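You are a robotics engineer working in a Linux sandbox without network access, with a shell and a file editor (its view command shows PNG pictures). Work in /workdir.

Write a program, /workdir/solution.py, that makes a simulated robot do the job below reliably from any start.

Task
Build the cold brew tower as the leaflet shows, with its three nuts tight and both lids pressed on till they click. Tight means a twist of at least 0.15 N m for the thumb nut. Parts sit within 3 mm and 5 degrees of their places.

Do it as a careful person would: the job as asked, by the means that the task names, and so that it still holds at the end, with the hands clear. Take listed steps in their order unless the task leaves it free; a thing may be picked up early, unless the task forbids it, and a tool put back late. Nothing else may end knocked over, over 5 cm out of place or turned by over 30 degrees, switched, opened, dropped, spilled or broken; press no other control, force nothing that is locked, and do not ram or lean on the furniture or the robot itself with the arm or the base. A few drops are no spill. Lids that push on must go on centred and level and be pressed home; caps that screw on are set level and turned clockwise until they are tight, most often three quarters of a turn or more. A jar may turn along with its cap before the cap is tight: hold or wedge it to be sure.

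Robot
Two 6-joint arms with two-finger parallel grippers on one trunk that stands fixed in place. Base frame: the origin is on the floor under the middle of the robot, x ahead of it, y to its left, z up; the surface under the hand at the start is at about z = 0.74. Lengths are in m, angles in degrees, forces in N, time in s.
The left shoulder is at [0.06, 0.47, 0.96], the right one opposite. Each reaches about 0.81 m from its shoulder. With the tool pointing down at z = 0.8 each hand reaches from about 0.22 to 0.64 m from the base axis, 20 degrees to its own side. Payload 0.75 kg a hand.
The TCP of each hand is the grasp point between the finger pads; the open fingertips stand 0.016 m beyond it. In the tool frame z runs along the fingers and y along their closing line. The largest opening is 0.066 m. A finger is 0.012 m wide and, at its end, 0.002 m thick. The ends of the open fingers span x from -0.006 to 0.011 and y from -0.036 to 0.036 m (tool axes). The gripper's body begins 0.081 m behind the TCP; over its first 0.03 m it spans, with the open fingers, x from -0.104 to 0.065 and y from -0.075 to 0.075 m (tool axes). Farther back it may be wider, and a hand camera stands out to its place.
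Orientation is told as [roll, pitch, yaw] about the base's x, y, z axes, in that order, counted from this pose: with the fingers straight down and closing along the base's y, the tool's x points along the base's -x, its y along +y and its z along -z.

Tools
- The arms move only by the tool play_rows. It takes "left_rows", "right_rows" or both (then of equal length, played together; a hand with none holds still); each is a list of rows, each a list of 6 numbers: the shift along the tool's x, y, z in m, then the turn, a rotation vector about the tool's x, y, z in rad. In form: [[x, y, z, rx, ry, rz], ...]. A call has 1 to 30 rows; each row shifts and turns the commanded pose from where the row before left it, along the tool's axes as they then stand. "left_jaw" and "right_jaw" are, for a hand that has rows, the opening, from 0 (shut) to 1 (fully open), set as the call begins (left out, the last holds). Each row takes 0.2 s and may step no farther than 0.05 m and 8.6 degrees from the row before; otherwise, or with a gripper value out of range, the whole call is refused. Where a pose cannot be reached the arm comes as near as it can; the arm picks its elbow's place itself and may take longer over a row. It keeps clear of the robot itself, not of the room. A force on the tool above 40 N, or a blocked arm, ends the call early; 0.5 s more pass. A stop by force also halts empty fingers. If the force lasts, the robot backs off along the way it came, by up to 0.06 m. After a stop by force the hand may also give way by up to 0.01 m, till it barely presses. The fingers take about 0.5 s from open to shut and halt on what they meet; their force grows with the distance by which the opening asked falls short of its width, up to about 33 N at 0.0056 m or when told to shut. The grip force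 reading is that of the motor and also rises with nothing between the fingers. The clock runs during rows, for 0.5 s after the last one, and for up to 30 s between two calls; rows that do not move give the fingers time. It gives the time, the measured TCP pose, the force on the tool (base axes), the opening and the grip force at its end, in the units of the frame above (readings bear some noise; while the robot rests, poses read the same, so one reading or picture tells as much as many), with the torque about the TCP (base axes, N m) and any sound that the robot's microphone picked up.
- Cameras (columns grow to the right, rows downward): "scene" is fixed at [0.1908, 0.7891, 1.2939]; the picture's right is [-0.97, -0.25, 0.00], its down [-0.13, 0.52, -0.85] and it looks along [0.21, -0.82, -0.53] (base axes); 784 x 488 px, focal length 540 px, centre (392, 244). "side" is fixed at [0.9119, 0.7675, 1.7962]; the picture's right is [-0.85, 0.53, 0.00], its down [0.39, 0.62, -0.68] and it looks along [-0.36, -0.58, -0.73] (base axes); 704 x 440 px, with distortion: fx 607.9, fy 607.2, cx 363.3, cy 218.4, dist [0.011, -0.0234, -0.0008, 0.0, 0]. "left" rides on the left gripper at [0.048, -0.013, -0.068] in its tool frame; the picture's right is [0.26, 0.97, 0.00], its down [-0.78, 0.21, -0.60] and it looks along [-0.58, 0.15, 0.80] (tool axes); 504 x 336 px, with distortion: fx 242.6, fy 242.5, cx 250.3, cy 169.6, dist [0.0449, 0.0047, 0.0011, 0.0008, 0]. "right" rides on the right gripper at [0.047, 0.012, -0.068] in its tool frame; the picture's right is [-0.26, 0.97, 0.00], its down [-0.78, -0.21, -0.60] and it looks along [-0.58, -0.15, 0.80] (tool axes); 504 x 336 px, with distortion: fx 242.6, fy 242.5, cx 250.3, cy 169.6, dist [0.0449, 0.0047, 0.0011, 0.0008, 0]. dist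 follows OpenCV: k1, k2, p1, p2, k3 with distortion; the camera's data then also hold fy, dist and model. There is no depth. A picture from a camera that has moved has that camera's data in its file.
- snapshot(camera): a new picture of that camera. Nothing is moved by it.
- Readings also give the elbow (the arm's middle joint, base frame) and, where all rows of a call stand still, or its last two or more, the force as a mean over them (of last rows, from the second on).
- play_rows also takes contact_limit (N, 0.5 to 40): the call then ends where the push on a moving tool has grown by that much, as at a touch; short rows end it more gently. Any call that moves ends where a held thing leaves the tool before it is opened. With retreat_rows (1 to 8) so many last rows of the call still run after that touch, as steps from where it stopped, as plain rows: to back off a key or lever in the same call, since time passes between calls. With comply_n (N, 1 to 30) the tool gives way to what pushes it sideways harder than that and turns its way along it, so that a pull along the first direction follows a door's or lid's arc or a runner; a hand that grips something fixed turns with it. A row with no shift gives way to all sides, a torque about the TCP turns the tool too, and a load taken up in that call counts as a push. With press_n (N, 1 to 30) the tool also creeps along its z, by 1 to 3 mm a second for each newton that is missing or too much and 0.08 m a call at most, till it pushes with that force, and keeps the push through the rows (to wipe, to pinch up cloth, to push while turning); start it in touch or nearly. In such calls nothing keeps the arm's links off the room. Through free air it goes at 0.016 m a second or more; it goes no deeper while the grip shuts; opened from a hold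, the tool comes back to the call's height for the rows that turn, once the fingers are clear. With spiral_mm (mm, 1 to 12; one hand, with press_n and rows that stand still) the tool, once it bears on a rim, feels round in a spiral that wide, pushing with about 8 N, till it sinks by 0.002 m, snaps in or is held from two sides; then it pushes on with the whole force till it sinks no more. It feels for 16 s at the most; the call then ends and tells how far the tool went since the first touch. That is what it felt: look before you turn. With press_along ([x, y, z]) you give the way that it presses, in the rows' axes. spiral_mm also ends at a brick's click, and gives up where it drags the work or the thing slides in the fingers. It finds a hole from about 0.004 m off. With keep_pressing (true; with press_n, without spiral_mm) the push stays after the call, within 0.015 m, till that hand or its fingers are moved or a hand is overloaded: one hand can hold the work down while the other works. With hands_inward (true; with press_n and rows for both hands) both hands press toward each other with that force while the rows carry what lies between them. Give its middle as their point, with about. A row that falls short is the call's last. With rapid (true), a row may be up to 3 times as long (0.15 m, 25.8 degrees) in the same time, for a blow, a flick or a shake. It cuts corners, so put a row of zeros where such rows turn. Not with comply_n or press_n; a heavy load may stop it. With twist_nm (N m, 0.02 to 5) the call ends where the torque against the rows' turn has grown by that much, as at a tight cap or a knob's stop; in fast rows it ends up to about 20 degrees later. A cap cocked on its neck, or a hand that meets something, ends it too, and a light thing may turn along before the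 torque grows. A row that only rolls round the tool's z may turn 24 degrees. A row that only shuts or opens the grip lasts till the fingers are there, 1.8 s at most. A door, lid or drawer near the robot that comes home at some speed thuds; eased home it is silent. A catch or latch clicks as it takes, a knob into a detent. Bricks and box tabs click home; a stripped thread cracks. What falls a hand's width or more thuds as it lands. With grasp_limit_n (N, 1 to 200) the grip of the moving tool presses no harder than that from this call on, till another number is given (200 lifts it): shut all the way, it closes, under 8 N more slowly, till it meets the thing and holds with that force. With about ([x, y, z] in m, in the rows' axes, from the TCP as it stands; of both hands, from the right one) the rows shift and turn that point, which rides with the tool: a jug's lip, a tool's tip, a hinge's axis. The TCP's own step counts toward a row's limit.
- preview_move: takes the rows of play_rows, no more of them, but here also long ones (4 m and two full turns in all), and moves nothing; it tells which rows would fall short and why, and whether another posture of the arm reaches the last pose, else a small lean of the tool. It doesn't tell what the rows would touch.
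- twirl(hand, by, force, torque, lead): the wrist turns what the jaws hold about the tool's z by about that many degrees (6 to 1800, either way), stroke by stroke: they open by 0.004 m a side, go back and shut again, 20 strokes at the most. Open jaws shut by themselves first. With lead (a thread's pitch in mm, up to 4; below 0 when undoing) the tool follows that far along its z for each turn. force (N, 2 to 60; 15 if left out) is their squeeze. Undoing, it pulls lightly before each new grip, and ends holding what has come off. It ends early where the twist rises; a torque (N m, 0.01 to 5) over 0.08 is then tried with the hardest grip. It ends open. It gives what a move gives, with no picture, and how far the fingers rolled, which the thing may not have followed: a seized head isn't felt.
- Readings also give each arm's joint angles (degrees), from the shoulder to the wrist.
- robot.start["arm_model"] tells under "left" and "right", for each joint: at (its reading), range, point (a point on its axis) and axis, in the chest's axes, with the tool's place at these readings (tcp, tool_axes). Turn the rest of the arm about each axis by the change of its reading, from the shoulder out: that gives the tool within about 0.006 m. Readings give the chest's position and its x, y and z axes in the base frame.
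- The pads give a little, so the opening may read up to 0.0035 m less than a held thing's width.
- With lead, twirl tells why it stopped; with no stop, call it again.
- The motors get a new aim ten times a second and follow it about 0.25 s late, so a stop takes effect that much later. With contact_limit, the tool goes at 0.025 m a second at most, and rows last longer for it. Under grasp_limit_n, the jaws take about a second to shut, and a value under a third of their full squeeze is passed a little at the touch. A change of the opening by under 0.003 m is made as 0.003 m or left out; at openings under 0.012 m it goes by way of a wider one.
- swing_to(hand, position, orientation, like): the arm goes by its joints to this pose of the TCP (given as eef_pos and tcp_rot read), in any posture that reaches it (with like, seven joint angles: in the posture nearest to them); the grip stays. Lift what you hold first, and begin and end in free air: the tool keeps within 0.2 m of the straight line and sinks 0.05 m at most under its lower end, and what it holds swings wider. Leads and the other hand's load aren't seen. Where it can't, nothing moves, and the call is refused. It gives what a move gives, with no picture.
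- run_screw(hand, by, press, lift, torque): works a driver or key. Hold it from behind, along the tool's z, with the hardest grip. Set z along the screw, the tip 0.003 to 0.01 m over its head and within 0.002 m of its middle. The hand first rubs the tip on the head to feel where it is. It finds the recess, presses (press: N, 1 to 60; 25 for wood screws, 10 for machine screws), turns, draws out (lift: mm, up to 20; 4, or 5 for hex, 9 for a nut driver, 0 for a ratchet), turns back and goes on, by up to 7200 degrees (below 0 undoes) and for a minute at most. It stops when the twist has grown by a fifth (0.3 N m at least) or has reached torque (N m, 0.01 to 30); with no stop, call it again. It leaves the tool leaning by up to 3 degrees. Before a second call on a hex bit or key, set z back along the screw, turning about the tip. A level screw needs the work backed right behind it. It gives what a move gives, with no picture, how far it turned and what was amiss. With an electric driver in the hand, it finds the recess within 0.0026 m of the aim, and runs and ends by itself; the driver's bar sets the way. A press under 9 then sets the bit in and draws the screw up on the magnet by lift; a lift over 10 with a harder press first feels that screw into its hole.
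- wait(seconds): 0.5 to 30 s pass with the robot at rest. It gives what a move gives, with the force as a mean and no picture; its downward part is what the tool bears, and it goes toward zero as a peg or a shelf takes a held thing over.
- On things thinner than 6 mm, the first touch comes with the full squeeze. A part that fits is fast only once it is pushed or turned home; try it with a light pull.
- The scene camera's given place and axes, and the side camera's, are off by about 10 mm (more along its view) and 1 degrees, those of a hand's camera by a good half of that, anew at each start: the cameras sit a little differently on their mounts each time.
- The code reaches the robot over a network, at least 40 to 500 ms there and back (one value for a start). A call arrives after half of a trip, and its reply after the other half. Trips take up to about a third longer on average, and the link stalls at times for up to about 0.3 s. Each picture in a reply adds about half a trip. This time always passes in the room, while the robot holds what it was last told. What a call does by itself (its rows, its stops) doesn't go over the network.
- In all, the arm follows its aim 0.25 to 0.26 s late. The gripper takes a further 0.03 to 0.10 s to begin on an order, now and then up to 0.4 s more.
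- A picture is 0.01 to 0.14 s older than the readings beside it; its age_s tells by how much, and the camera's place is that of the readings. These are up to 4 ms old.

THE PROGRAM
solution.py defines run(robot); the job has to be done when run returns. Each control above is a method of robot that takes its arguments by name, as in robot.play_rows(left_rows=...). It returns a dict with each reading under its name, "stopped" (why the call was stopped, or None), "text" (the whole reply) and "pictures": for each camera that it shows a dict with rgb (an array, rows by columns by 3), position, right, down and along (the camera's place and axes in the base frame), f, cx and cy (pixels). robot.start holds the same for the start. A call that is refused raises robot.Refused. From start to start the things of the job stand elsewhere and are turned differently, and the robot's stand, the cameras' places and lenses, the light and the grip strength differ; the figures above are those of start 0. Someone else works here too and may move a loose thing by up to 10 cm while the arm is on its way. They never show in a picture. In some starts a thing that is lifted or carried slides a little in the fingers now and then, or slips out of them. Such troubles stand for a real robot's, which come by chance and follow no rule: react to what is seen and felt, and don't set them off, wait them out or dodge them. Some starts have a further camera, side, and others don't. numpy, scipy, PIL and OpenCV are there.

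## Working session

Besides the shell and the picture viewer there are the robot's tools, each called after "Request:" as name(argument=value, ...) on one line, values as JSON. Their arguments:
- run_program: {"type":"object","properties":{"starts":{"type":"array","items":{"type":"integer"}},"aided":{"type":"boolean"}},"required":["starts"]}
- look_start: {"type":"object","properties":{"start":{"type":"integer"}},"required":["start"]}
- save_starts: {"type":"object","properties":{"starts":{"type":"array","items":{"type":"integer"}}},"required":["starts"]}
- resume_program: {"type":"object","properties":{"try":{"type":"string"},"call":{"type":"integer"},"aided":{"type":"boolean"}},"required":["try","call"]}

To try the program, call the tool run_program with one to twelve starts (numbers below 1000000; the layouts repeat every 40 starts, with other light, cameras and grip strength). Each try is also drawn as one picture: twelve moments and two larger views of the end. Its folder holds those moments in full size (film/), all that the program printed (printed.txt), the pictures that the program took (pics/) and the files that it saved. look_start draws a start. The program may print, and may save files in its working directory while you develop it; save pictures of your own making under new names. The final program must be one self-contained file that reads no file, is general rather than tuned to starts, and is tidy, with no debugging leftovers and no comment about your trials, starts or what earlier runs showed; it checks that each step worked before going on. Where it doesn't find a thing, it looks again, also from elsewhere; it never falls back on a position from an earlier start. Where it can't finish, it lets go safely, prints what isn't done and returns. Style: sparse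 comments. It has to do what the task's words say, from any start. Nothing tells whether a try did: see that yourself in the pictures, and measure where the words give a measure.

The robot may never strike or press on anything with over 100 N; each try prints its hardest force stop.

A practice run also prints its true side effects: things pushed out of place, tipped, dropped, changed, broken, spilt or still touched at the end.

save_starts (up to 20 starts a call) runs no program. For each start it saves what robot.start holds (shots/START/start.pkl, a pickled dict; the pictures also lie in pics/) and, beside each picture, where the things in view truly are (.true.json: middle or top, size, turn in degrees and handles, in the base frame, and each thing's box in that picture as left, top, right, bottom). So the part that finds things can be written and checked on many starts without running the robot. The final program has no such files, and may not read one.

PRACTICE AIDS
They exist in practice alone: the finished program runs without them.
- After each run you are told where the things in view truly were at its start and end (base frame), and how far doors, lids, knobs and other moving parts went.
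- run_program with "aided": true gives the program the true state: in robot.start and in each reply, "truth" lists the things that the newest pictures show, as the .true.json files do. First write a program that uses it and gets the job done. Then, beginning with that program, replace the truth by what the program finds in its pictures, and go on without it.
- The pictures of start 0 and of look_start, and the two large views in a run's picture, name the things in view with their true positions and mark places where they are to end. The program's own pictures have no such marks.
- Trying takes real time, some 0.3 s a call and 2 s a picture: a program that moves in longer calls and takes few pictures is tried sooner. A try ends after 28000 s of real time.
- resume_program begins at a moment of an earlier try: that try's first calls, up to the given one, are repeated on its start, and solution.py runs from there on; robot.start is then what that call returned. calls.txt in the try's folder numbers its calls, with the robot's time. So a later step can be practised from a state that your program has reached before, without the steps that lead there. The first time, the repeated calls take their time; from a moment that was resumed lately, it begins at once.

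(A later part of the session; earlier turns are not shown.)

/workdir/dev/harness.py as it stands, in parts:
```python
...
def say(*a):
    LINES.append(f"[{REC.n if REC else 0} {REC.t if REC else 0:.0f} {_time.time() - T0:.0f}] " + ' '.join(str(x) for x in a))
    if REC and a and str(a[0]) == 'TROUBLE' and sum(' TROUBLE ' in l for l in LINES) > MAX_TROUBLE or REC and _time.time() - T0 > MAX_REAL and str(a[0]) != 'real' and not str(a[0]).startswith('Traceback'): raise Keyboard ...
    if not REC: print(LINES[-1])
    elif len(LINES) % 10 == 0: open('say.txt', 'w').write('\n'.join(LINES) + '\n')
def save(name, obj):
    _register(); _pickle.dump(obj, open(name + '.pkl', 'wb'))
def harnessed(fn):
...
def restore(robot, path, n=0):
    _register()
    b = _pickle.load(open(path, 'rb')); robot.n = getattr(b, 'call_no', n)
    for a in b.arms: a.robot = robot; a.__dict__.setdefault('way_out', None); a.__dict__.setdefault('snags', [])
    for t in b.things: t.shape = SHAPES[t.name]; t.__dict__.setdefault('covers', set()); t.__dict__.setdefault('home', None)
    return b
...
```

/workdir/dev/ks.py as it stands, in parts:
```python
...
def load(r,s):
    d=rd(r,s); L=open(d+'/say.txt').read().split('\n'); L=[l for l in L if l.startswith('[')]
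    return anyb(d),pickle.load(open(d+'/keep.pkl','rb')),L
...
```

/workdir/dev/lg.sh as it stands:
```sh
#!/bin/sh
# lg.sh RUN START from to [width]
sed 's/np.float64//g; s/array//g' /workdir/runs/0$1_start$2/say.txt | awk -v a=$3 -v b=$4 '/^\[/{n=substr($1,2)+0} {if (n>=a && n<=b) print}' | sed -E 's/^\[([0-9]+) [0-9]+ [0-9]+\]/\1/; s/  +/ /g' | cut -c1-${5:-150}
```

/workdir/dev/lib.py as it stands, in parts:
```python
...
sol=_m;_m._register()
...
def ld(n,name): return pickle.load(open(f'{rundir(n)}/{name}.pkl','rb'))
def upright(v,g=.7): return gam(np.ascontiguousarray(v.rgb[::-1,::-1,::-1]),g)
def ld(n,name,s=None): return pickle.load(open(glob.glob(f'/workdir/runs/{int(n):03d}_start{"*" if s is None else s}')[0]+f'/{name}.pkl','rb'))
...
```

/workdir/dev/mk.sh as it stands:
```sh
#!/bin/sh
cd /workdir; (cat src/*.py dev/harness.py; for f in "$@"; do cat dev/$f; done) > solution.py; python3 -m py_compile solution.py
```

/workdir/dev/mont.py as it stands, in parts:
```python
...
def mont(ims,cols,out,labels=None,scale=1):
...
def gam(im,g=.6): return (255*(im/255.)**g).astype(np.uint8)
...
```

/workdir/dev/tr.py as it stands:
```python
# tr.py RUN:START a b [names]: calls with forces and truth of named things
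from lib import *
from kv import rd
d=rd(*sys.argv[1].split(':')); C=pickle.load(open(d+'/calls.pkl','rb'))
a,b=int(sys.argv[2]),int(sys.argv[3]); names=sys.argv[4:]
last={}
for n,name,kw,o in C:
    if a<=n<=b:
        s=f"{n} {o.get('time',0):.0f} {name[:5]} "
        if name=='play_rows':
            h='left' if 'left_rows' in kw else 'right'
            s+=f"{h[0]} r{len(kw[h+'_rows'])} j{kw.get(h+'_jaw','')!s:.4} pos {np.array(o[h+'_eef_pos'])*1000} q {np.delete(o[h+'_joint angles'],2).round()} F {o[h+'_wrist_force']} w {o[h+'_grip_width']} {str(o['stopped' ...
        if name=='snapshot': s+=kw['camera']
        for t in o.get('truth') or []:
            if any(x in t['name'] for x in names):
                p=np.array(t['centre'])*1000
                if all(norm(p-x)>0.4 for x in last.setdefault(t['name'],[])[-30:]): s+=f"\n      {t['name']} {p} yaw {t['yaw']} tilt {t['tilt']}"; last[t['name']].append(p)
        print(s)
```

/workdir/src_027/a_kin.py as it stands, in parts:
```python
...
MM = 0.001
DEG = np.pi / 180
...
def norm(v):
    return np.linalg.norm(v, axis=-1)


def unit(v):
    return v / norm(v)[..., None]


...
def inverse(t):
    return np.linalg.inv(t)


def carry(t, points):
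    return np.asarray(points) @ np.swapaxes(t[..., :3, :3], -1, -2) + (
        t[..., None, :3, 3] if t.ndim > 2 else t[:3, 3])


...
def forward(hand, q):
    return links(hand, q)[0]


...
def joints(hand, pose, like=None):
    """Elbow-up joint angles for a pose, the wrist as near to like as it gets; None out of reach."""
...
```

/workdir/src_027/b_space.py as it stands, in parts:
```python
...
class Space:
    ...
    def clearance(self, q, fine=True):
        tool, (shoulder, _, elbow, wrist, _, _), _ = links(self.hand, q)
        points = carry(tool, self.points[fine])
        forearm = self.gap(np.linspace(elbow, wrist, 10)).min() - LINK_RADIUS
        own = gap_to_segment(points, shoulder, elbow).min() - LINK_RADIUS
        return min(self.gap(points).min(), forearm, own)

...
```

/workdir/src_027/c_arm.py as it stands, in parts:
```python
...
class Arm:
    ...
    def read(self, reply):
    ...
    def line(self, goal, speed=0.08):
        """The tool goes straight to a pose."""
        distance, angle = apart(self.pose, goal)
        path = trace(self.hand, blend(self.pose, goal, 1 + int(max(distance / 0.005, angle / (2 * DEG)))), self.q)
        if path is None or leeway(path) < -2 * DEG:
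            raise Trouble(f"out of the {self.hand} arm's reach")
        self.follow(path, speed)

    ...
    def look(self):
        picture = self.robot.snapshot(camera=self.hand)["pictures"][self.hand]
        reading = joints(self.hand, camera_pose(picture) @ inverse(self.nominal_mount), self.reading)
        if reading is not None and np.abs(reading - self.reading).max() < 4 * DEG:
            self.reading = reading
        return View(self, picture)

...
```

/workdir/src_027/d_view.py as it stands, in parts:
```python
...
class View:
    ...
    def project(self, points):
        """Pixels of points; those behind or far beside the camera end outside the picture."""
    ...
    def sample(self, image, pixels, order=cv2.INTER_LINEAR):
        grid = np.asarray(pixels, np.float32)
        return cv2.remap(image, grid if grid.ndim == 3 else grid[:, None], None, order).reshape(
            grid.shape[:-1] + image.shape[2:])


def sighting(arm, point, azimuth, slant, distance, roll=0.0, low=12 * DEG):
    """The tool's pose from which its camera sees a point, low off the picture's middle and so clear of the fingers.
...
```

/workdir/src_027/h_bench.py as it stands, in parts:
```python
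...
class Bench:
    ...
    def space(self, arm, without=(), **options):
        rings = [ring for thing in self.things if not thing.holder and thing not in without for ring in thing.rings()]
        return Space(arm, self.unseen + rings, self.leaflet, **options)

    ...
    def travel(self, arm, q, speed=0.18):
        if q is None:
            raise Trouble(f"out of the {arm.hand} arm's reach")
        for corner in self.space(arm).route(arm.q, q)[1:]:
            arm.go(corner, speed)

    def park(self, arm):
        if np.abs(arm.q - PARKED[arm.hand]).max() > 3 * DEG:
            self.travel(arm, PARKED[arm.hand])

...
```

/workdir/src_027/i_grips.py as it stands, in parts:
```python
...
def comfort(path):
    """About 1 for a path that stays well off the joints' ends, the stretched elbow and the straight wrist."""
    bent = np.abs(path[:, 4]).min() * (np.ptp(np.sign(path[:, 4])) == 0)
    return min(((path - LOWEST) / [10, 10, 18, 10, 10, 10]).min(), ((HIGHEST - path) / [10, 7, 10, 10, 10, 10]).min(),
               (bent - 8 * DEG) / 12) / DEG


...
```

```bash
cd /workdir; dev/lg.sh 27 65 100 220 170; cd dev; python3 tr.py 27:65 125 165 base tower
```

```text
116 stock 2.0 doubt [] wanted ['sleeve'] found [('sleeve', [608.0, 404.0, 738.0])]
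116 CHECKPOINT 0
116 ===== coaster
121 inspect base 1.08 [-1.6 -0.08 1.17] [506.54 29.43 736.58]
121 stand [506.54 29.43 736.58] 28.7 to [360. -20. 735.41]
121 slide [(1.17), (1.18)]
127 tower 0.91 [0.91] [342.] [-1.93 -1.48 0.18] [-0.11 0.14 -0.24] 0.18 arms [0. 0. 0.]
130 post left 5.8
135 tower 0.81 [0.81] [364.] [ 2. 1.41 -0.18] [0.09 0.01 0.26] 0.15 arms [0. 0. 0.]
137 post right 5.8
153 inspect base 0.53 [-2.92 6.99 -1.08] [357.08 -13.01 735.5 ]
169 stock 0.16 doubt ['base'] wanted ['base'] found [('base', [334.0, -19.0, 736.0])]
174 inspect base 1.04 [-1.47 0.32 0.42] [332.2 -19.06 736.66]
174 stand [332.2 -19.06 736.66] -30.2 to [332.2 -19.06 736.66]
174 slide [(1.18), (1.13)]
179 tower 0.82 [0.82] [414.] [-1.79 -1.06 1.03] [-0.18 0.14 -0.23] 0.22 arms [0. 0. 0.]
181 post left 5.8
187 tower 0.82 [0.82] [397.] [ 1.73 0.92 -0.15] [ 0.08 0.1 -0.23] 0.26 arms [0. 0. 0.]
189 post right 5.4
204 inspect base 1.01 [-1.25 -1.17 2.08] [330.94 -20.23 738.74]
204 stand [330.94 -20.23 738.74] -14.2 to [330.94 -20.23 738.74]
204 slide [(1.18), (1.17)]
209 tower 0.78 [0.78] [406.] [-2.52 -0.81 0.22] [-0.18 0.17 -0.47] 0.25 arms [0. 0. 0.]
211 post left 5.4
217 tower 0.86 [0.86] [427.] [ 2.03 1.7 -0.55] [ 0.1 0.09 -0.06] 0.27 arms [0. 0. 0.]
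219 post right 5.4
125 272 play_ l r8 j pos [ 390.3  142.5 1012.3] q [ 32.  -1. 127. -74. -31.  59.] F [4.5, -2.2, -1.4] w 0.0259 
      tower base [512.  28. 858.] yaw 58.0 tilt 0
126 275 play_ l r9 j pos [456.5 104.  833.1] q [ 33.  36. 115. -42. -44.  21.] F [-3.3, 2.6, 2.6] w 0.0259 
127 0 snaps left
128 277 play_ l r6 j pos [472.2  71.2 816.3] q [ 36.  41. 106. -41. -41.  23.] F [-4.0, 3.0, 2.0] w 0.0259 
129 278 play_ l r2 j pos [471.1  69.9 816.1] q [ 36.  42. 106. -42. -41.  22.] F [-2.6, 2.7, 3.1] w 0.0259 
130 280 play_ l r1 j0.0 pos [471.2  69.5 816.1] q [ 36.  42. 106. -41. -41.  22.] F [-3.5, 5.3, 3.9] w 0.0058 
131 281 play_ r r1 j0.39 pos [ 335.5 -525.6 1102.5] q [-14. -23. 106.   3.  84.   2.] F [0.5, -0.4, -0.8] w 0.0259 
132 284 play_ r r15 j pos [ 602.9 -360.4  959.2] q [ 12.  15. 105. -21.   7.  13.] F [-4.3, -1.5, 1.8] w 0.0259 
133 286 swing 
134 289 play_ r r11 j pos [496.1 -82.9 823.2] q [ 32.  46. 104. -37. -52.  22.] F [-2.6, -2.4, 2.3] w 0.0259 
135 0 snaps right
136 291 play_ r r7 j pos [514.9 -46.8 812.7] q [ 35.  51.  94. -38. -48.  25.] F [-4.7, -3.1, 2.1] w 0.0259 
      tower base [512.  27. 858.] yaw 58.0 tilt 0
137 292 play_ r r1 j0.0 pos [514.9 -46.  812.8] q [ 35.  51.  94. -38. -48.  25.] F [-6.1, -6.0, 5.0] w 0.0058 
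      tower base [513.  28. 858.] yaw 58.0 tilt 0
138 298 play_ l r26 j pos [349.   38.2 815.7] q [ 53.  36. 122. -12. -46.   4.] F [3.7, -4.7, -0.4] w 0.0058 
      tower base [369. -21. 858.] yaw 30.0 tilt 1
139 300 play_ l r1 j0.39 pos [347.8  39.7 812.8] q [ 53.  36. 122. -12. -46.   4.] F [2.7, -3.0, -4.8] w 0.0256 
      tower base [369. -22. 858.] yaw 30.0 tilt 0
140 302 play_ l r8 j pos [329.4  81.4 833.8] q [ 51.  28. 133. -13. -49.   4.] F [1.6, -3.1, -4.4] w 0.0256 
      tower base [369. -23. 858.] yaw 29.0 tilt 0
141 303 play_ r r1 j0.39 pos [344.4 -88.  811.1] q [ 48.  40. 131. -13. -68.   4.] F [2.1, 1.4, -2.5] w 0.0256 
142 306 play_ r r8 j pos [ 322.3 -132.4  822.7] q [ 45.  36. 142. -15. -74.   2.] F [0.7, 1.4, -4.4] w 0.0256 
143 308 play_ l r10 j pos [468.9 213.9 892.3] q [ 32.  13. 125.  -8.  -9.   2.] F [-0.2, 1.3, -3.8] w 0.0256 
144 309 swing 
145 313 play_ l r15 j pos [ 340.5  521.7 1106.4] q [-13. -23. 105.   4.  84.  -2.] F [-0.2, 0.1, -2.8] w 0.0256 
146 314 play_ r r1 j1.0 pos [ 322.4 -133.   824. ] q [ 45.  35. 142. -15. -74.   2.] F [0.4, 2.3, -3.3] w 0.0656 
147 318 play_ r r10 j pos [296.4 -35.2 854.9] q [ 61.  20. 121. -14.  -9.  33.] F [1.0, -1.1, -4.0] w 0.0656 
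      tower base [352. -13. 858.] yaw 13.0 tilt 0
148 319 swing 
      tower base [347. -15. 858.] yaw 8.0 tilt 0
149 322 play_ r r9 j pos [ 207.8  -54.2 1002.3] q [ 76.   4. 100. -15.  57.  68.] F [-0.1, 0.1, -2.9] w 0.0656 
      tower base [338. -20. 858.] yaw 0.0 tilt 0
150 0 snaps right
151 328 play_ r r22 j pos [ 207.3 -280.4 1199.7] q [ 14. -19.  99.  55. 115. -92.] F [0.7, 1.4, -3.0] w 0.0656 
152 331 play_ r r15 j pos [ 476.1 -214.1  932.3] q [  14.   41.   67.   49.   96. -114.] F [-6.5, -1.6, 0.0] w 0.0656 
153 0 snaps right
154 338 play_ r r23 j pos [ 335.9 -524.7 1103.8] q [-13. -23. 106.   3.  84.   2.] F [3.8, -0.4, 3.4] w 0.0656 
155 342 play_ l r18 j pos [ 269.6   72.5 1040.9] q [56. 14. 77. 13. 84. 44.] F [-3.0, 5.3, -2.6] w 0.0256 
156 0 snaps left
157 347 play_ l r18 j pos [ 340.5  522.3 1109.1] q [-13. -22. 104.   4.  84.  -2.] F [2.7, 0.2, 1.8] w 0.0256 
158 351 play_ r r17 j pos [ 395.8  -93.  1051.6] q [ 42.  24.  59.  18.  89. -34.] F [-5.3, -5.9, -3.7] w 0.0656 
159 0 snaps right
160 354 play_ r r7 j pos [ 364.9 -148.5 1067.1] q [ 42.  22.  59.   9. 106. -21.] F [4.1, 3.4, 0.9] w 0.0656 
161 0 snaps right
162 356 play_ r r7 j pos [ 455.  -186.8 1035. ] q [ 33.  34.  46.   8. 108. -36.] F [-7.8, -5.4, -2.7] w 0.0656 
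163 0 snaps right
164 359 play_ r r8 j pos [ 346.6 -136.5 1041.1] q [44. 16. 72. 12. 92.  6.] F [5.1, 4.9, 2.1] w 0.0656 
165 0 snaps right
```

```bash
cd /workdir; dev/lg.sh 27 67 245 375 190; dev/lg.sh 27 67 1318 1400 190;  dev/lg.sh 27 68 1245 1290 190; dev/lg.sh 27 71 268 310 190
```

```text
245 tower 0.85 [0.85] [330.] [ 0.33 -0.9 0.2 ] [-0. 0. -0.25] 0.16 arms [0. 0. 0.]
256 tower 0.88 [0.9 0.85] [536. 479.] [ 0.91 -0.58 0.97] [-0.04 -0.05 0. ] 0.16 arms [ 0.46 -0.51 0.16]
256 CHECK coaster 0.81 [ 0.81 -0.75 -0.69] [-0.03 -0.07]
256 CHECKPOINT 1
256 ===== beaker
261 inspect beaker 0.6 [0.4 1.52 3.92] [ 486.85 -510.51 747.37]
261 plan beaker right 1.29 (0.0, 80, ([ -32., 58., 83., 64., 98., -145.]))
266 last look 0.47 98.0 0.53 [ 0.08 -1.37 4.14]
269 reach [-0.01 -0.91 0.95] [-4.2 2.4 3.3]
270 grip 56.6 [ 0.23 -1.35 0.14]
271 TROUBLE Trouble("the beaker wasn't caught")
278 tower 0.77 [0.76 0.77] [485. 430.] [ 1.3 -0.09 0.55] [ 0.01 -0.03 0.02] 0.14 arms [0.26 0.1 0.91]
278 tower 0.77 [0.76 0.78] [485. 430.] [0. 0.02 0.33] [ 0. -0.02 -0. ] 0.13 arms [0.27 0.13 1.15]
278 tower 0.77 [0.76 0.77] [485. 430.] [-0.01 0.02 0.2 ] [ 0. -0.01 -0. ] 0.13 arms [0.26 0.15 1.32]
282 inspect beaker 0.52 [-1.32 1.04 -0.35] [ 485.6 -510.83 751.16]
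296 stock 0.16 doubt ['beaker'] wanted ['beaker', 'tank'] found [('tank', [487.0, -510.0, 739.0])]
312 stock 0.25 doubt ['beaker'] wanted ['beaker'] found [('beaker', [677.0, -341.0, 741.0])]
317 inspect beaker 0.85 [ 2.69 1.89 -1.27] [ 679.43 -339.34 739.54]
317 plan beaker right 1.22 (-0.0235, 60, ([ -3., 57., 68., 79., 48., -111.]))
322 last look 0.52 90.0 0.92 [-0.04 0.51 0.78]
327 reach [ 1.84 -1.31 5.81] [-8.1 0.6 5.9]
328 reach [ 1.34 -0.35 5.75] [-6.5 -0.3 5.5]
329 reach [ 1.69 -0.65 5.77] [-4.6 -1.2 7.4]
331 last look 0.55 120.0 1.19 [ 0.31 0.61 -0.33]
336 reach [ 3.13 -1.78 5.38] [-7.1 -0.7 6.6]
337 reach [ 2.13 -1.03 5.31] [-1.1 -1.3 6.7]
338 reach [ 2.05 -0.71 5.21] [-2.5 -0.9 9.4]
339 TROUBLE Trouble("the beaker wasn't caught")
348 tower 0.75 [0.76 0.74] [510. 478.] [-0.62 -0.01 0.3 ] [-0.03 -0.01 -0.01] 0.16 arms [-0.43 0.4 0.93]
348 tower 0.75 [0.77 0.74] [510. 478.] [-0.01 -0.01 0.17] [-0.02 -0.01 0. ] 0.18 arms [-0.4 0.44 1. ]
348 tower 0.75 [0.76 0.74] [510. 478.] [0. 0. 0.09] [-0.01 -0.01 -0. ] 0.19 arms [-0.42 0.42 1.12]
353 inspect beaker 0.89 [-3. 2.65 -1.52] [ 676.7 -335.57 738.47]
353 plan beaker right 1.21 (-0.0235, 60, ([ 19., 46., 92., 64., -30., -44.]))
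360 last look 0.57 101.0 0.86 [0.16 0.05 1.18]
363 reach [1.78 0.67 4.77] [-4.3 -0.9 4.4]
364 reach [1.86 0.2 4.62] [1.3 0.4 3.8]
365 reach [1.89 0.49 4.72] [-1.9 -0.5 8. ]
367 last look 0.55 118.0 0.96 [ 0.07 -0.19 0.53]
372 reach [ 1.42 -0.52 4.52] [-5.1 -1.5 5.5]
373 reach [1.89 0.04 4.42] [-3.3 -0.4 3.8]
374 reach [ 1.19 -0.59 4.29] [0.4 0.2 7. ]
1322 inspect nut 0.69 [-2. 0.16 3.44] [485.36 139.62 744.92]
1322 plan nut left 1.06 (0.0, 20, ([-38., 41., 90., 1., 30., -3.]))
1326 last look 0.91 106.0 0.75 [-0.34 0.49 1.19]
1331 reach [0.38 0.24 4.87] [-3.9 2.5 8.4]
1333 last look 0.92 109.0 0.98 [-0.81 0.32 1.46]
1337 reach [ 0.01 -0.69 3.62] [-4.2 3.8 10. ]
1338 TROUBLE Trouble("the nut wasn't caught")
1346 tower 0.79 [0.78 0.8 ] [803. 779.] [ 1.28 1.07 -0.19] [-0.02 -0.12 -0.38] 0.11 arms [-0.15 0.01 0.7 ]
1346 tower 0.79 [0.78 0.8 ] [803. 779.] [ 0.03 0.01 -0.1 ] [-0.01 -0.08 -0.01] 0.16 arms [-0.13 0.02 0.62]
1346 tower 0.79 [0.78 0.8 ] [803. 779.] [ 0.02 0. -0.05] [-0.01 -0.05 0. ] 0.2 arms [-0.13 0.02 0.57]
1351 inspect nut 0.86 [ 1.35 -0.52 -2.3 ] [485.56 139.91 745.27]
1351 plan nut left 1.08 (0.0, 20, ([ -45., 57., 57., 19., 74., -117.]))
1356 last look 0.82 97.0 0.89 [-0.05 0.11 0.26]
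1361 reach [ 3.02 -3.22 4.63] [-2.1 0.6 3.4]
1362 reach [ 3.16 -3.18 4.34] [ 5.9 -7. 3.1]
1363 reach [ 2.92 -2.96 4.34] [ 5.5 -6.2 7.1]
1365 last look 0.81 99.0 0.77 [-0.17 -0.47 1.19]
1369 reach [-0.89 2.02 4.68] [-7.6 6.5 8.1]
1370 TROUBLE Trouble("the nut wasn't caught")
1379 tower 0.73 [0.75 0.71] [798. 843.] [-0.29 -0.1 -0.15] [-0.03 -0.01 0.55] 0.23 arms [-0.56 0.39 1.33]
1379 tower 0.73 [0.74 0.72] [798. 843.] [-0.01 -0. -0.08] [-0.02 -0. 0. ] 0.25 arms [-0.55 0.39 1.25]
1379 tower 0.73 [0.75 0.71] [798. 843.] [ 0. -0. -0.05] [-0.01 -0. -0. ] 0.26 arms [-0.57 0.39 1.23]
1385 inspect nut 0.79 [ 0.21 0.4 -1.42] [485.56 139.95 745.29]
1385 plan nut left 1.08 (0.0, 20, ([-33., 43., 85., -21., 38., 54.]))
1389 last look 0.94 111.0 0.84 [-0.43 0.69 0.41]
1391 reach [ 2.08 -0.7 2.04] [-5.3 3.6 2.9]
1392 reach [ 2.23 -0.52 2.17] [ 5.9 -2.7 -0.8]
1393 reach [ 2.11 -0.55 2.06] [ 0.1 -0.2 4.5]
1395 grip 24.2 [-1.07 -1.08 1.03]
1397 in hand 1 [1.] 1.03 [72.] pad [-0.77 1.3 -1.55] foot [-0.65 1.08 -1.6 ] [-0.17 -1.08 0.07] 24.2 arms [0. 0. 0.]
1397 bring 1.24 [[-55.0, 37.0, 45.0, -1.0, 78.0, 2.0], [-55.0, 37.0, 50.0, -1.0, 75.0, 2.0]]
1400 in hand 1 [1.01] 1.03 [72.] pad [-0.01 -0.05 -0.2 ] foot [ 0.02 0.07 -0.18] [-0.3 0.48 0.09] 24.2 arms [0. 0. 0.]
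1247 inspect pale lid 1.29 [0.05 0.02 0.89] [ 293.11 -484.47 746.91]
1247 plan pale lid right 0.51 (0.0, 35, ([ -31., 21., 140., 46., 46., -156.]))
1251 last look 0.99 201.0 1.27 [ 0.06 0.17 -0.04]
1254 reach [ 1.35 -1.57 2.29] [-4.2 0.6 12.4]
1256 last look 0.99 205.0 1.35 [ 0.3 0.35 -0.23]
1261 reach [ 1.25 -0.84 2.63] [-4.6 -0.4 10.9]
1262 TROUBLE Trouble("the pale lid wasn't caught")
1271 tower 0.78 [0.79 0.76] [1010. 842.] [ 0.61 -0.51 0.31] [-0.1 0.02 -0.21] 0.14 arms [-0.75 -0.55 0.48]
1271 tower 0.77 [0.78 0.76] [1011. 842.] [ 0. -0.01 0.17] [-0.06 0.02 0.02] 0.19 arms [-0.75 -0.55 0.62]
1271 tower 0.77 [0.79 0.76] [1010. 844.] [ 0. -0.01 0.09] [-0.04 0.01 0. ] 0.23 arms [-0.75 -0.55 0.7 ]
1275 inspect pale lid 1.27 [-0.21 -0.3 0.27] [ 293.25 -484.25 746.91]
1275 plan pale lid right 0.5 (0.0, 15, ([ 7., 14., 140., -20., 36., 144.]))
1280 last look 0.99 175.0 1.3 [-0.09 -0.1 -0.03]
1285 reach [-1.29 -0.22 0.13] [ 1. -0.4 2.3]
1286 reach [-0.4 -0.27 -0.41] [-2.7 -0.3 1.4]
1287 grip 56.3 [-0.95 -0.57 -0.34]
1289 in hand 1 [1.09] 1.11 [179.] pad [ 0.08 -1.58 -0.39] foot [-0.03 -1.63 -0.39] [ 0.24 -0.38 -0.04] 56.3 arms [0. 0. 0.]
1289 bring 0.17 [[63.0, 29.0, 49.0, -11.0, 92.0, 49.0], [63.0, 28.0, 55.0, -11.0, 87.0, 50.0]]
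274 tower 0.79 [0.71 0.88] [639. 625.] [ 0.85 -0.03 -1.22] [-0.01 0.01 -0.53] 0.15 arms [-0.5 -0.63 1.24]
274 CHECK beaker 0.57 [ 0.68 1.36 -0.92] [0.35 0.01]
274 CHECKPOINT 2
274 ===== brown lid
279 inspect brown lid 0.85 [1.85 2.99 1.12] [ 308.28 -264.85 741.53]
279 plan brown lid right 0.58 (0.0155, 10, ([ 42., 24., 118., -9., 45., 145.]))
284 last look 0.47 78.0 0.48 [2.31 6.51 1.87]
284 TROUBLE Trouble('the brown lid has moved')
293 tower 0.81 [0.74 0.87] [486. 486.] [ 1.54 -0.1 -0.53] [-0.03 -0.02 0.15] 0.11 arms [0.87 0.19 0.86]
293 tower 0.81 [0.74 0.88] [486. 486.] [ 0.02 -0.06 -0.34] [-0.03 -0.02 -0.01] 0.07 arms [0.88 0.08 0.67]
293 tower 0.81 [0.74 0.87] [486. 484.] [ 0. -0.03 -0.2 ] [-0.03 -0.01 -0. ] 0.05 arms [0.87 0.06 0.53]
297 inspect brown lid 0.12 [-1.68 -1.74 1.26] [ 306.59 -266.59 742.79]
```

```bash
cd /workdir/dev; cat kv.py mont.py ed.py; cat > wr.py <<'E'
# wr.py RUN: gauge views in which the partner's wrist is best seen
from ks import *
best=[]
for s in sys.argv[2:]:
    b,K,L=load(sys.argv[1],s)
    for i,e in enumerate(K):
        if e[1]!='gauge': continue
        for k,(hand,png,pose,tools,widths) in enumerate(e[2]):
            if k==0: continue
            other=tools['left' if hand=='right' else 'right']
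            p=carry(inverse(pose),carry(other,[[0,0,-.11],[0,0,-.24]]))
            u=p[:,:2]/p[:,2:]
            if (p[:,2]>0).all() and (np.abs(u)<[.85,.6]).all(): best.append((round(norm(p).mean(),3),s,L[e[0]-1].split()[0][1:],k,hand,unit(carry(inverse(other),pose[:3,3])-[0,0,-.16]).round(2)))
for x in sorted(best,key=lambda x:x[0])[:40]: print(*x)
E
python3 wr.py 27 63 66 67 69
```

```text
# kv.py RUN [start] idx...   : shows KEEP entries with overlays
from lib import *
class KV(View):
    def __init__(s, b, hand, png, pose, tools, widths):
        arm = dict(zip(SHOULDER, b.arms))[hand]; p = arm.lens
        s.arm, s.rgb = arm, cv2.imdecode(png, 1)
        s.focal = np.array([p["f"], p.get("fy", p["f"])]); s.centre = np.array([p["cx"], p["cy"]]); s.bend = np.asarray(p.get("dist", np.zeros(5)), float)
        s.pose, s.eye, s.tools, s.widths = pose, pose[:3, 3], tools, widths; s.first = pose, tools
    def locate(s): s.pose, s.tools = s.first; s.eye = s.pose[:3, 3]
def rd(n, s=None): return glob.glob(f'/workdir/runs/{int(n):03d}_start{"*" if s is None else s}')[0]
def anyb(d):
    c = sorted(glob.glob(d + '/cp_*.pkl')) + glob.glob(d + '/last.pkl') + [f'/workdir/dev/b{d.split("start")[-1]}.pkl']
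    return pickle.load(open(c[0], 'rb'))
def entry(b, e):
    line, tag, vs, ts, os_ = e[:5]; arms = dict(zip(SHOULDER, b.arms))
    def mk(name, seat, holder, shape=None):
        t = Thing(name, seat, shape); t.holder = holder and arms[holder]; return t
    return [KV(b, *v) for v in vs], [mk(*t) for t in ts], [mk(*t) for t in os_]
if __name__ == '__main__':
    a = sys.argv[1].split(':'); d = rd(*a); b = anyb(d); K = pickle.load(open(d + '/keep.pkl', 'rb'))
    if len(sys.argv) == 2:
        print(' | '.join(f'{i} {e[1]} {e[3][0][0]} L{e[0]}' for i, e in enumerate(K))); sys.exit()
    opts = dict(x.split('=') for x in sys.argv[2:] if '=' in x); ims = []; labs = []
    for x in sys.argv[2:]:
        if '=' in x: continue
        i, *j = x.split('.'); V, T, O = entry(b, K[int(i)])
        for k, v in enumerate(V):
            if j and str(k) not in j[0]: continue
            ims.append(upright(v) if 'full' in opts else overlay(v, [] if 'bare' in opts else T, T[0], size=int(opts.get('size', 300)), zoom=float(opts['zoom']) if 'zoom' in opts else None, others=T + O))
            labs.append(f'{i}.{k} {K[int(i)][1]} {v.arm.hand[0]}')
    mont(ims, int(opts.get('cols', min(len(ims), 2 if 'full' in opts else 4))), '/workdir/pics/m.png', labs)
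import pickle,sys,cv2,numpy as np
def mont(ims,cols,out,labels=None,scale=1):
    T=[]
    for i,im in enumerate(ims):
        im=cv2.resize(im,None,fx=scale,fy=scale,interpolation=cv2.INTER_CUBIC) if scale!=1 else im.copy()
        if labels: cv2.putText(im,str(labels[i]),(4,16),0,.55,(0,255,255),1,cv2.LINE_AA)
        T.append(im)
    H=max(t.shape[0] for t in T);W=max(t.shape[1] for t in T)
    T=[cv2.copyMakeBorder(t,0,H-t.shape[0]+2,0,W-t.shape[1]+2,0) for t in T]
    while len(T)%cols: T.append(T[0]*0)
    cv2.imwrite(out,np.vstack([np.hstack(T[i:i+cols]) for i in range(0,len(T),cols)]))
def gam(im,g=.6): return (255*(im/255.)**g).astype(np.uint8)
if __name__=='__main__':
    run,idx,cols,scale=sys.argv[1],eval(sys.argv[2]),int(sys.argv[3]),float(sys.argv[4])
    g=float(sys.argv[5]) if len(sys.argv)>5 else 1
    P=[l for l in pickle.load(open(f'/workdir/runs/{run}/log.pkl','rb')) if l['kind']=='pic']
    mont([gam(P[i]['pic']['rgb'][::-1,::-1,::-1] if P[i]['cam'] in('left','right') else P[i]['pic']['rgb'][:,:,::-1],g) for i in idx],cols,'/workdir/pics/m.png',[f"{i} {P[i]['tag']}" for i in idx],scale)
def sub(p,*pairs):
    if isinstance(pairs[0],str): pairs=list(zip(pairs[::2],pairs[1::2]))
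    p='/workdir/src/'+p;s=open(p).read()
    for a,b in pairs:
        assert s.count(a)==1,(s.count(a),a)
        s=s.replace(a,b)
    open(p,'w').write(s)
def between(p,a,b,new):
    p='/workdir/src/'+p;s=open(p).read();i=s.index(a);j=s.index(b,i) if b else len(s)
    open(p,'w').write(s[:i]+new+s[j:])
0.239 67 1452 1 right [ 0.06 -0.66  0.75]
0.241 67 1426 1 right [ 0.06 -0.67  0.74]
0.249 63 1206 2 right [-0.28 -0.57  0.77]
0.252 69 1327 2 right [-0.29 -0.58  0.76]
0.255 67 1590 2 right [-0.15 -0.6   0.78]
0.256 63 1193 1 right [-0.23 -0.55  0.8 ]
0.257 69 1317 1 right [-0.25 -0.54  0.8 ]
0.263 67 1577 1 right [-0.13 -0.58  0.8 ]
0.263 69 1410 1 right [-0.19 -0.74  0.65]
0.267 69 1476 1 right [-0.5   0.2   0.84]
0.268 63 164 1 left [-0.74  0.49  0.47]
0.268 63 1365 1 right [-0.54  0.19  0.82]
0.269 69 1593 2 left [-0.71  0.17  0.68]
0.272 67 1452 2 right [-0.53 -0.02  0.85]
0.273 67 1531 1 right [-0.69  0.24  0.68]
0.274 67 1426 2 right [-0.53 -0.02  0.85]
0.275 67 1590 1 right [-0.53  0.03  0.85]
0.278 63 1352 2 right [-0.5   0.18  0.85]
0.28 67 1411 1 right [-0.5  -0.02  0.87]
0.28 67 1436 1 right [-0.5  -0.03  0.87]
0.282 63 710 2 right [-0.97 -0.17  0.17]
0.282 69 1327 1 right [-0.5  -0.05  0.87]
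0.283 67 1577 2 right [-0.5   0.02  0.86]
0.284 63 701 1 right [-0.96 -0.18  0.22]
0.285 69 187 2 right [-0.31 -0.54  0.78]
0.286 63 1206 1 right [-0.49 -0.04  0.87]
0.289 63 1193 2 right [-0.46 -0.04  0.89]
0.289 69 1317 2 right [-0.45 -0.04  0.89]
0.293 63 794 1 left [-0.01  0.36  0.93]
0.293 63 803 2 left [-0.11  0.37  0.92]
0.293 69 519 2 right [-0.27 -0.25  0.93]
0.294 63 817 1 left [-0.15  0.37  0.92]
0.294 67 413 1 left [-0.32 -0.35  0.88]
0.295 63 749 2 left [-0.    0.37  0.93]
0.295 67 933 2 left [-0.12  0.13  0.98]
0.296 67 1307 1 right [-0.37 -0.72  0.59]
0.3 67 847 1 right [-0.48  0.6   0.64]
0.3 67 1290 1 right [-0.36 -0.7   0.61]
0.301 66 413 2 right [-0.15 -0.26  0.96]
0.303 63 763 1 left [0.   0.38 0.93]
```

```bash
cd /workdir; cat dev/r1.py dev/r2.py; grep CHECKPOINT runs/027_start74/say.txt | head -3; head -c 600 runs/027_start74/calls.txt; cat > dev/wq.py <<'E'
def wrist_poses(b):
    out=[]
    for q in ([35,5,85,0,90,0],[35,5,85,0,90,150],[25,-15,120,0,20,90]):
        q=np.radians(q); tool=forward('right',q); c=carry(tool,[0,0,-.17]); was=b.right.reading; b.right.reading=q-b.right.offset
        sp=b.space(b.left); pool=[]
        for az in range(0,360,10):
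            for sl in range(50,125,10):
                for d in (.2,.24,.28):
                    p=joints('left',sighting(b.left,c,az*DEG,sl*DEG,d,low=8*DEG))
                    if p is not None and comfort(p[None])>.2 and sp.clearance(p,False)>.03:
                        eye=(forward('left',p)@b.left.mount)[:3,3]
                        pool.append((p,unit(carry(inverse(forward('right',q*[1,1,1,1,1,0])),eye)-[0,0,-.17]),d))
        picks=[]
        for want in ([0,1,0],[0,-1,0],[1,0,0],[-1,0,0]):
            p,u,d=max(pool,key=lambda e:e[1]@want-e[2])
            if u@want>.7: picks.append(p); say(np.degrees(q),want,u,d)
        b.right.reading=was; out.append((q,picks))
    return out
def run(robot):
    b=restore(robot,'/workdir/runs/027_start74/cp_0.pkl')
    for a in b.arms: a.read(robot.start)
    views=[]
    for q,picks in wrist_poses(b):
        b.park(b.left); b.travel(b.right,q)
        for p in picks:
            try:
                b.travel(b.left,p); views.append(b.left.look())
            except Trouble as e: say(e)
    save('views',views)
run=harnessed(run)
E
cd dev; cat > t.py <<'E'
from lib import *
exec(open('wq.py').read(),sol.__dict__)
b=ld(27,'cp_0',74); print(b.call_no); sol.wrist_poses(b)
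E
python3 t.py
```

```text
def steps_from(path, indices):
    def go(robot):
        b = restore(robot, path)
        for a in b.arms: a.read(robot.start)
        try:
            for i in indices:
                checkpoint(b, str(i)); say('=====', LEAFLET[i].name)
                b.carry_out(LEAFLET[i])
            checkpoint(b, 'end')
        except Exception as e: say('STOPPED', repr(e))
        b.finish()
    return harnessed(go)
run = steps_from('/workdir/runs/021_start4/cp_13.pkl', [13])
[94 153 259] CHECKPOINT 0
[195 390 469] CHECKPOINT 1
[257 505 586] CHECKPOINT 2
1 0.9 s swing_to
2 1.9 s swing_to
3 5.1 s play_rows
4 8.7 s play_rows
5 12.4 s play_rows
6 12.4 s snapshot
7 14.9 s play_rows
8 15.0 s snapshot
9 17.2 s play_rows
10 17.3 s snapshot
11 20.8 s play_rows
12 20.8 s snapshot
13 22.9 s play_rows
14 24.5 s play_rows
15 24.6 s snapshot
16 28.6 s play_rows
17 28.6 s snapshot
18 32.7 s play_rows
19 32.8 s snapshot
20 34.4 s play_rows
21 34.4 s snapshot
22 37.7 s play_rows
23 37.7 s snapshot
24 39.8 s play_rows
25 39.8 s snapshot
26 41.8 s play_rows
27 41.9 s snapshot
28 44.8 s play_rows
29 44.8 s snapshot
30 49.1 s play_rows
31 52.2 s play_rows
32 52.394
[0 0 0] [35.  5. 85.  0. 90.  0.] [0, 1, 0] [-0.09  0.98  0.17] 0.2
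[0 0 0] [ 35.   5.  85.   0.  90. 150.] [0, 1, 0] [-0.09  0.98  0.17] 0.2
[0 0 0] [ 25. -15. 120.   0.  20.  90.] [0, 1, 0] [0.19 0.98 0.03] 0.24
```

```bash
cd /workdir/dev; sed -i 's/for q in (\[35,5,85,0,90,0\],\[35,5,85,0,90,150\],\[25,-15,120,0,20,90\]):/for q in ([35,5,85,0,90,0],[35,5,85,0,90,150],[62,12,78,0,90,90],[55,10,85,90,-60,0],[55,10,85,-90,-60,90],[55,5,95,90,20,0],[55,5,95,-90,20,0]):/' wq.py; python3 t.py; cd ..; dev/mk.sh wq.py
```

```text
94
[0 0 0] [35.  5. 85.  0. 90.  0.] [0, 1, 0] [-0.09  0.98  0.17] 0.2
[0 0 0] [ 35.   5.  85.   0.  90. 150.] [0, 1, 0] [-0.09  0.98  0.17] 0.2
[0 0 0] [62. 12. 78.  0. 90. 90.] [0, 1, 0] [-0.03  1.    0.  ] 0.2
[0 0 0] [62. 12. 78.  0. 90. 90.] [-1, 0, 0] [-0.99  0.14  0.  ] 0.2
[0 0 1] [ 55.  10.  85.  90. -60.   0.] [1, 0, 0] [ 0.99  0.07 -0.09] 0.2
[0 0 1] [ 55.  10.  85. -90. -60.  90.] [1, 0, 0] [0.82 0.09 0.57] 0.24
[0 0 1] [ 55.  10.  85. -90. -60.  90.] [-1, 0, 0] [-0.79  0.21  0.57] 0.28
[0 0 1] [55.  5. 95. 90. 20.  0.] [1, 0, 0] [ 0.99 -0.04  0.09] 0.2
[0 0 1] [ 55.   5.  95. -90.  20.   0.] [-1, 0, 0] [-0.97 -0.22 -0.12] 0.24
```

Request:
resume_program(try="027_start74", call=94, aided=true)

```text
start 74: the program ran to its end; ended at 290 s after 42 calls; force stops 0; side effects: none; picture: runs/028_start74/film.png
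truly, at the start (base frame, m): tower base middle [0.564, 0.033, 0.858], turned -7.0 degrees; bamboo sleeve middle [0.594, 0.47, 0.792], turned 93.0 degrees; bamboo sleeve middle [0.597, 0.421, 0.792], turned 93.0 degrees; bamboo sleeve middle [0.6, 0.371, 0.792], turned 93.0 degrees; bamboo sleeve middle [0.602, 0.321, 0.792], turned 93.0 degrees; bamboo sleeve middle [0.605, 0.271, 0.792], turned 93.0 degrees; bamboo sleeve middle [0.608, 0.221, 0.792], turned 93.0 degrees; round shelf middle [0.39, 0.413, 0.759], turned -87.0 degrees; round shelf middle [0.399, 0.255, 0.759], turned -87.0 degrees; cork coaster middle [0.382, -0.132, 0.751], turned -69.0 degrees; coffee beaker middle [0.602, -0.129, 0.775], turned 38.0 degrees; narrow brew cup middle [0.727, -0.203, 0.772], turned -79.0 degrees; filter disc middle [0.478, -0.462, 0.771], turned 48.0 degrees; wide water tank middle [0.46, -0.272, 0.781], turned -80.0 degrees; drip needle middle [0.488, -0.352, 0.789], turned 91.0 degrees; thumb nut middle [0.517, 0.421, 0.754], turned 93.0 degrees
truly, at the end (base frame, m): tower base middle [0.564, 0.033, 0.858], turned -7.0 degrees; bamboo sleeve middle [0.594, 0.47, 0.792], turned 93.0 degrees; bamboo sleeve middle [0.597, 0.421, 0.792], turned 93.0 degrees; bamboo sleeve middle [0.6, 0.371, 0.792], turned 93.0 degrees; bamboo sleeve middle [0.602, 0.321, 0.792], turned 93.0 degrees; bamboo sleeve middle [0.605, 0.271, 0.792], turned 93.0 degrees; bamboo sleeve middle [0.608, 0.221, 0.792], turned 93.0 degrees; round shelf middle [0.39, 0.413, 0.759], turned -87.0 degrees; round shelf middle [0.399, 0.255, 0.759], turned -87.0 degrees; cork coaster middle [0.382, -0.132, 0.751], turned -69.0 degrees; coffee beaker middle [0.602, -0.129, 0.775], turned 38.0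 degrees; narrow brew cup middle [0.727, -0.203, 0.772], turned -79.0 degrees; filter disc middle [0.478, -0.462, 0.771], turned 48.0 degrees; wide water tank middle [0.46, -0.272, 0.781], turned -80.0 degrees; drip needle middle [0.488, -0.352, 0.789], turned 91.0 degrees; thumb nut middle [0.517, 0.421, 0.754], turned 93.0 degrees
[136 290 173] real 86 cpu 3
```

```bash
cd /workdir/dev; cat > wv.py <<'E'
# orthographic-like rectification of the wrist views on the plane through the wrist link's axis
from lib import *
V=ld(28,'views',74); ims=[];labs=[]
for k in map(int,sys.argv[1:]):
    v=V[k]; arm=v.arm.partner; q=v.readings['right']+arm.offset; W=forward('right',q*[1,1,1,1,1,0])
    e=carry(inverse(W),v.eye); ax=0 if abs(e[1])>abs(e[0]) else 1
    S=2.6; u=np.arange(-130,90,1/S); z=np.arange(-330,-60,1/S)
    g=np.zeros((len(z),len(u),3)); g[...,ax]=u[None]; g[...,2]=z[:,None]
    im=v.sample(v.rgb,v.project(carry(W,g.reshape(-1,3)*MM).reshape(g.shape)),cv2.INTER_CUBIC)
    im=np.ascontiguousarray(gam(im[...,::-1],.5))
    for a in range(-120,90,20):
        cv2.line(im,(int((a+130)*S),0),(int((a+130)*S),8000),(0,200,0) if a==0 else (90,140,90),1); cv2.putText(im,str(a),(int((a+130)*S)+2,40),0,.4,(0,0,255))
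    for a in range(-320,-60,20):
        cv2.line(im,(0,int((a+330)*S)),(8000,int((a+330)*S)),(90,140,90),1); cv2.putText(im,str(a),(2,int((a+330)*S)-2),0,.4,(0,0,255))
    ims.append(im);labs.append(f'{k} {"xy"[ax]} eye {(e*1000).round()} q {np.degrees(q[3:]).round()}')
mont(ims,3,'/workdir/pics/m.png',labs)
E
python3 wv.py 0 1 2
```

```text
(no output)
```

View /workdir/pics/m.png

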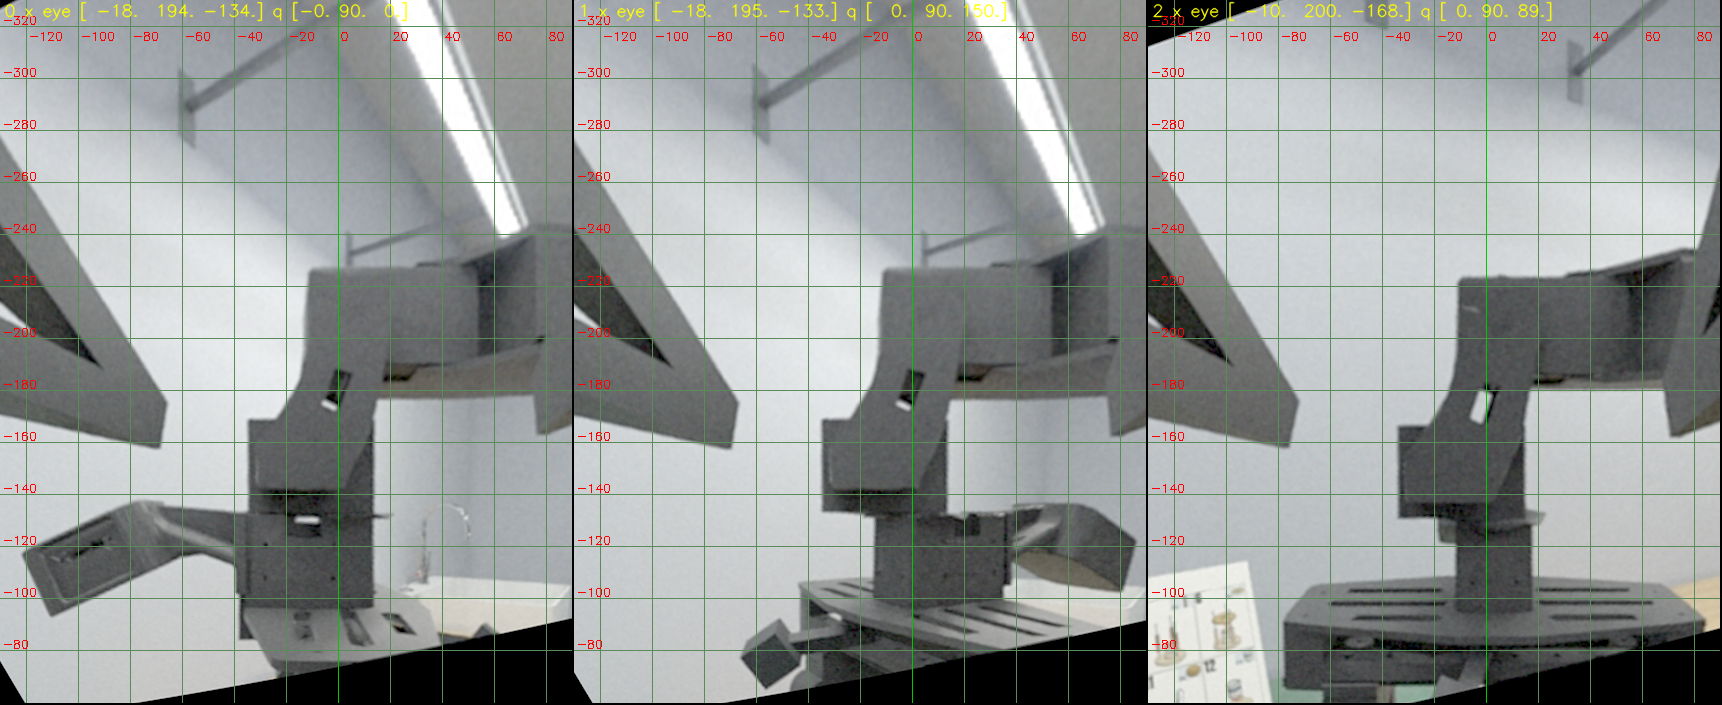

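```bash
cd /workdir/dev; python3 wv.py 3 4 7; cp ../pics/m.png ../pics/m1.png; python3 - <<'E'
from lib import *
V=ld(28,'views',74)
mont([upright(V[k],.5) for k in (0,3,4,5,6,8)],3,'/workdir/pics/m2.png')
E
```

```text
(no output)
```

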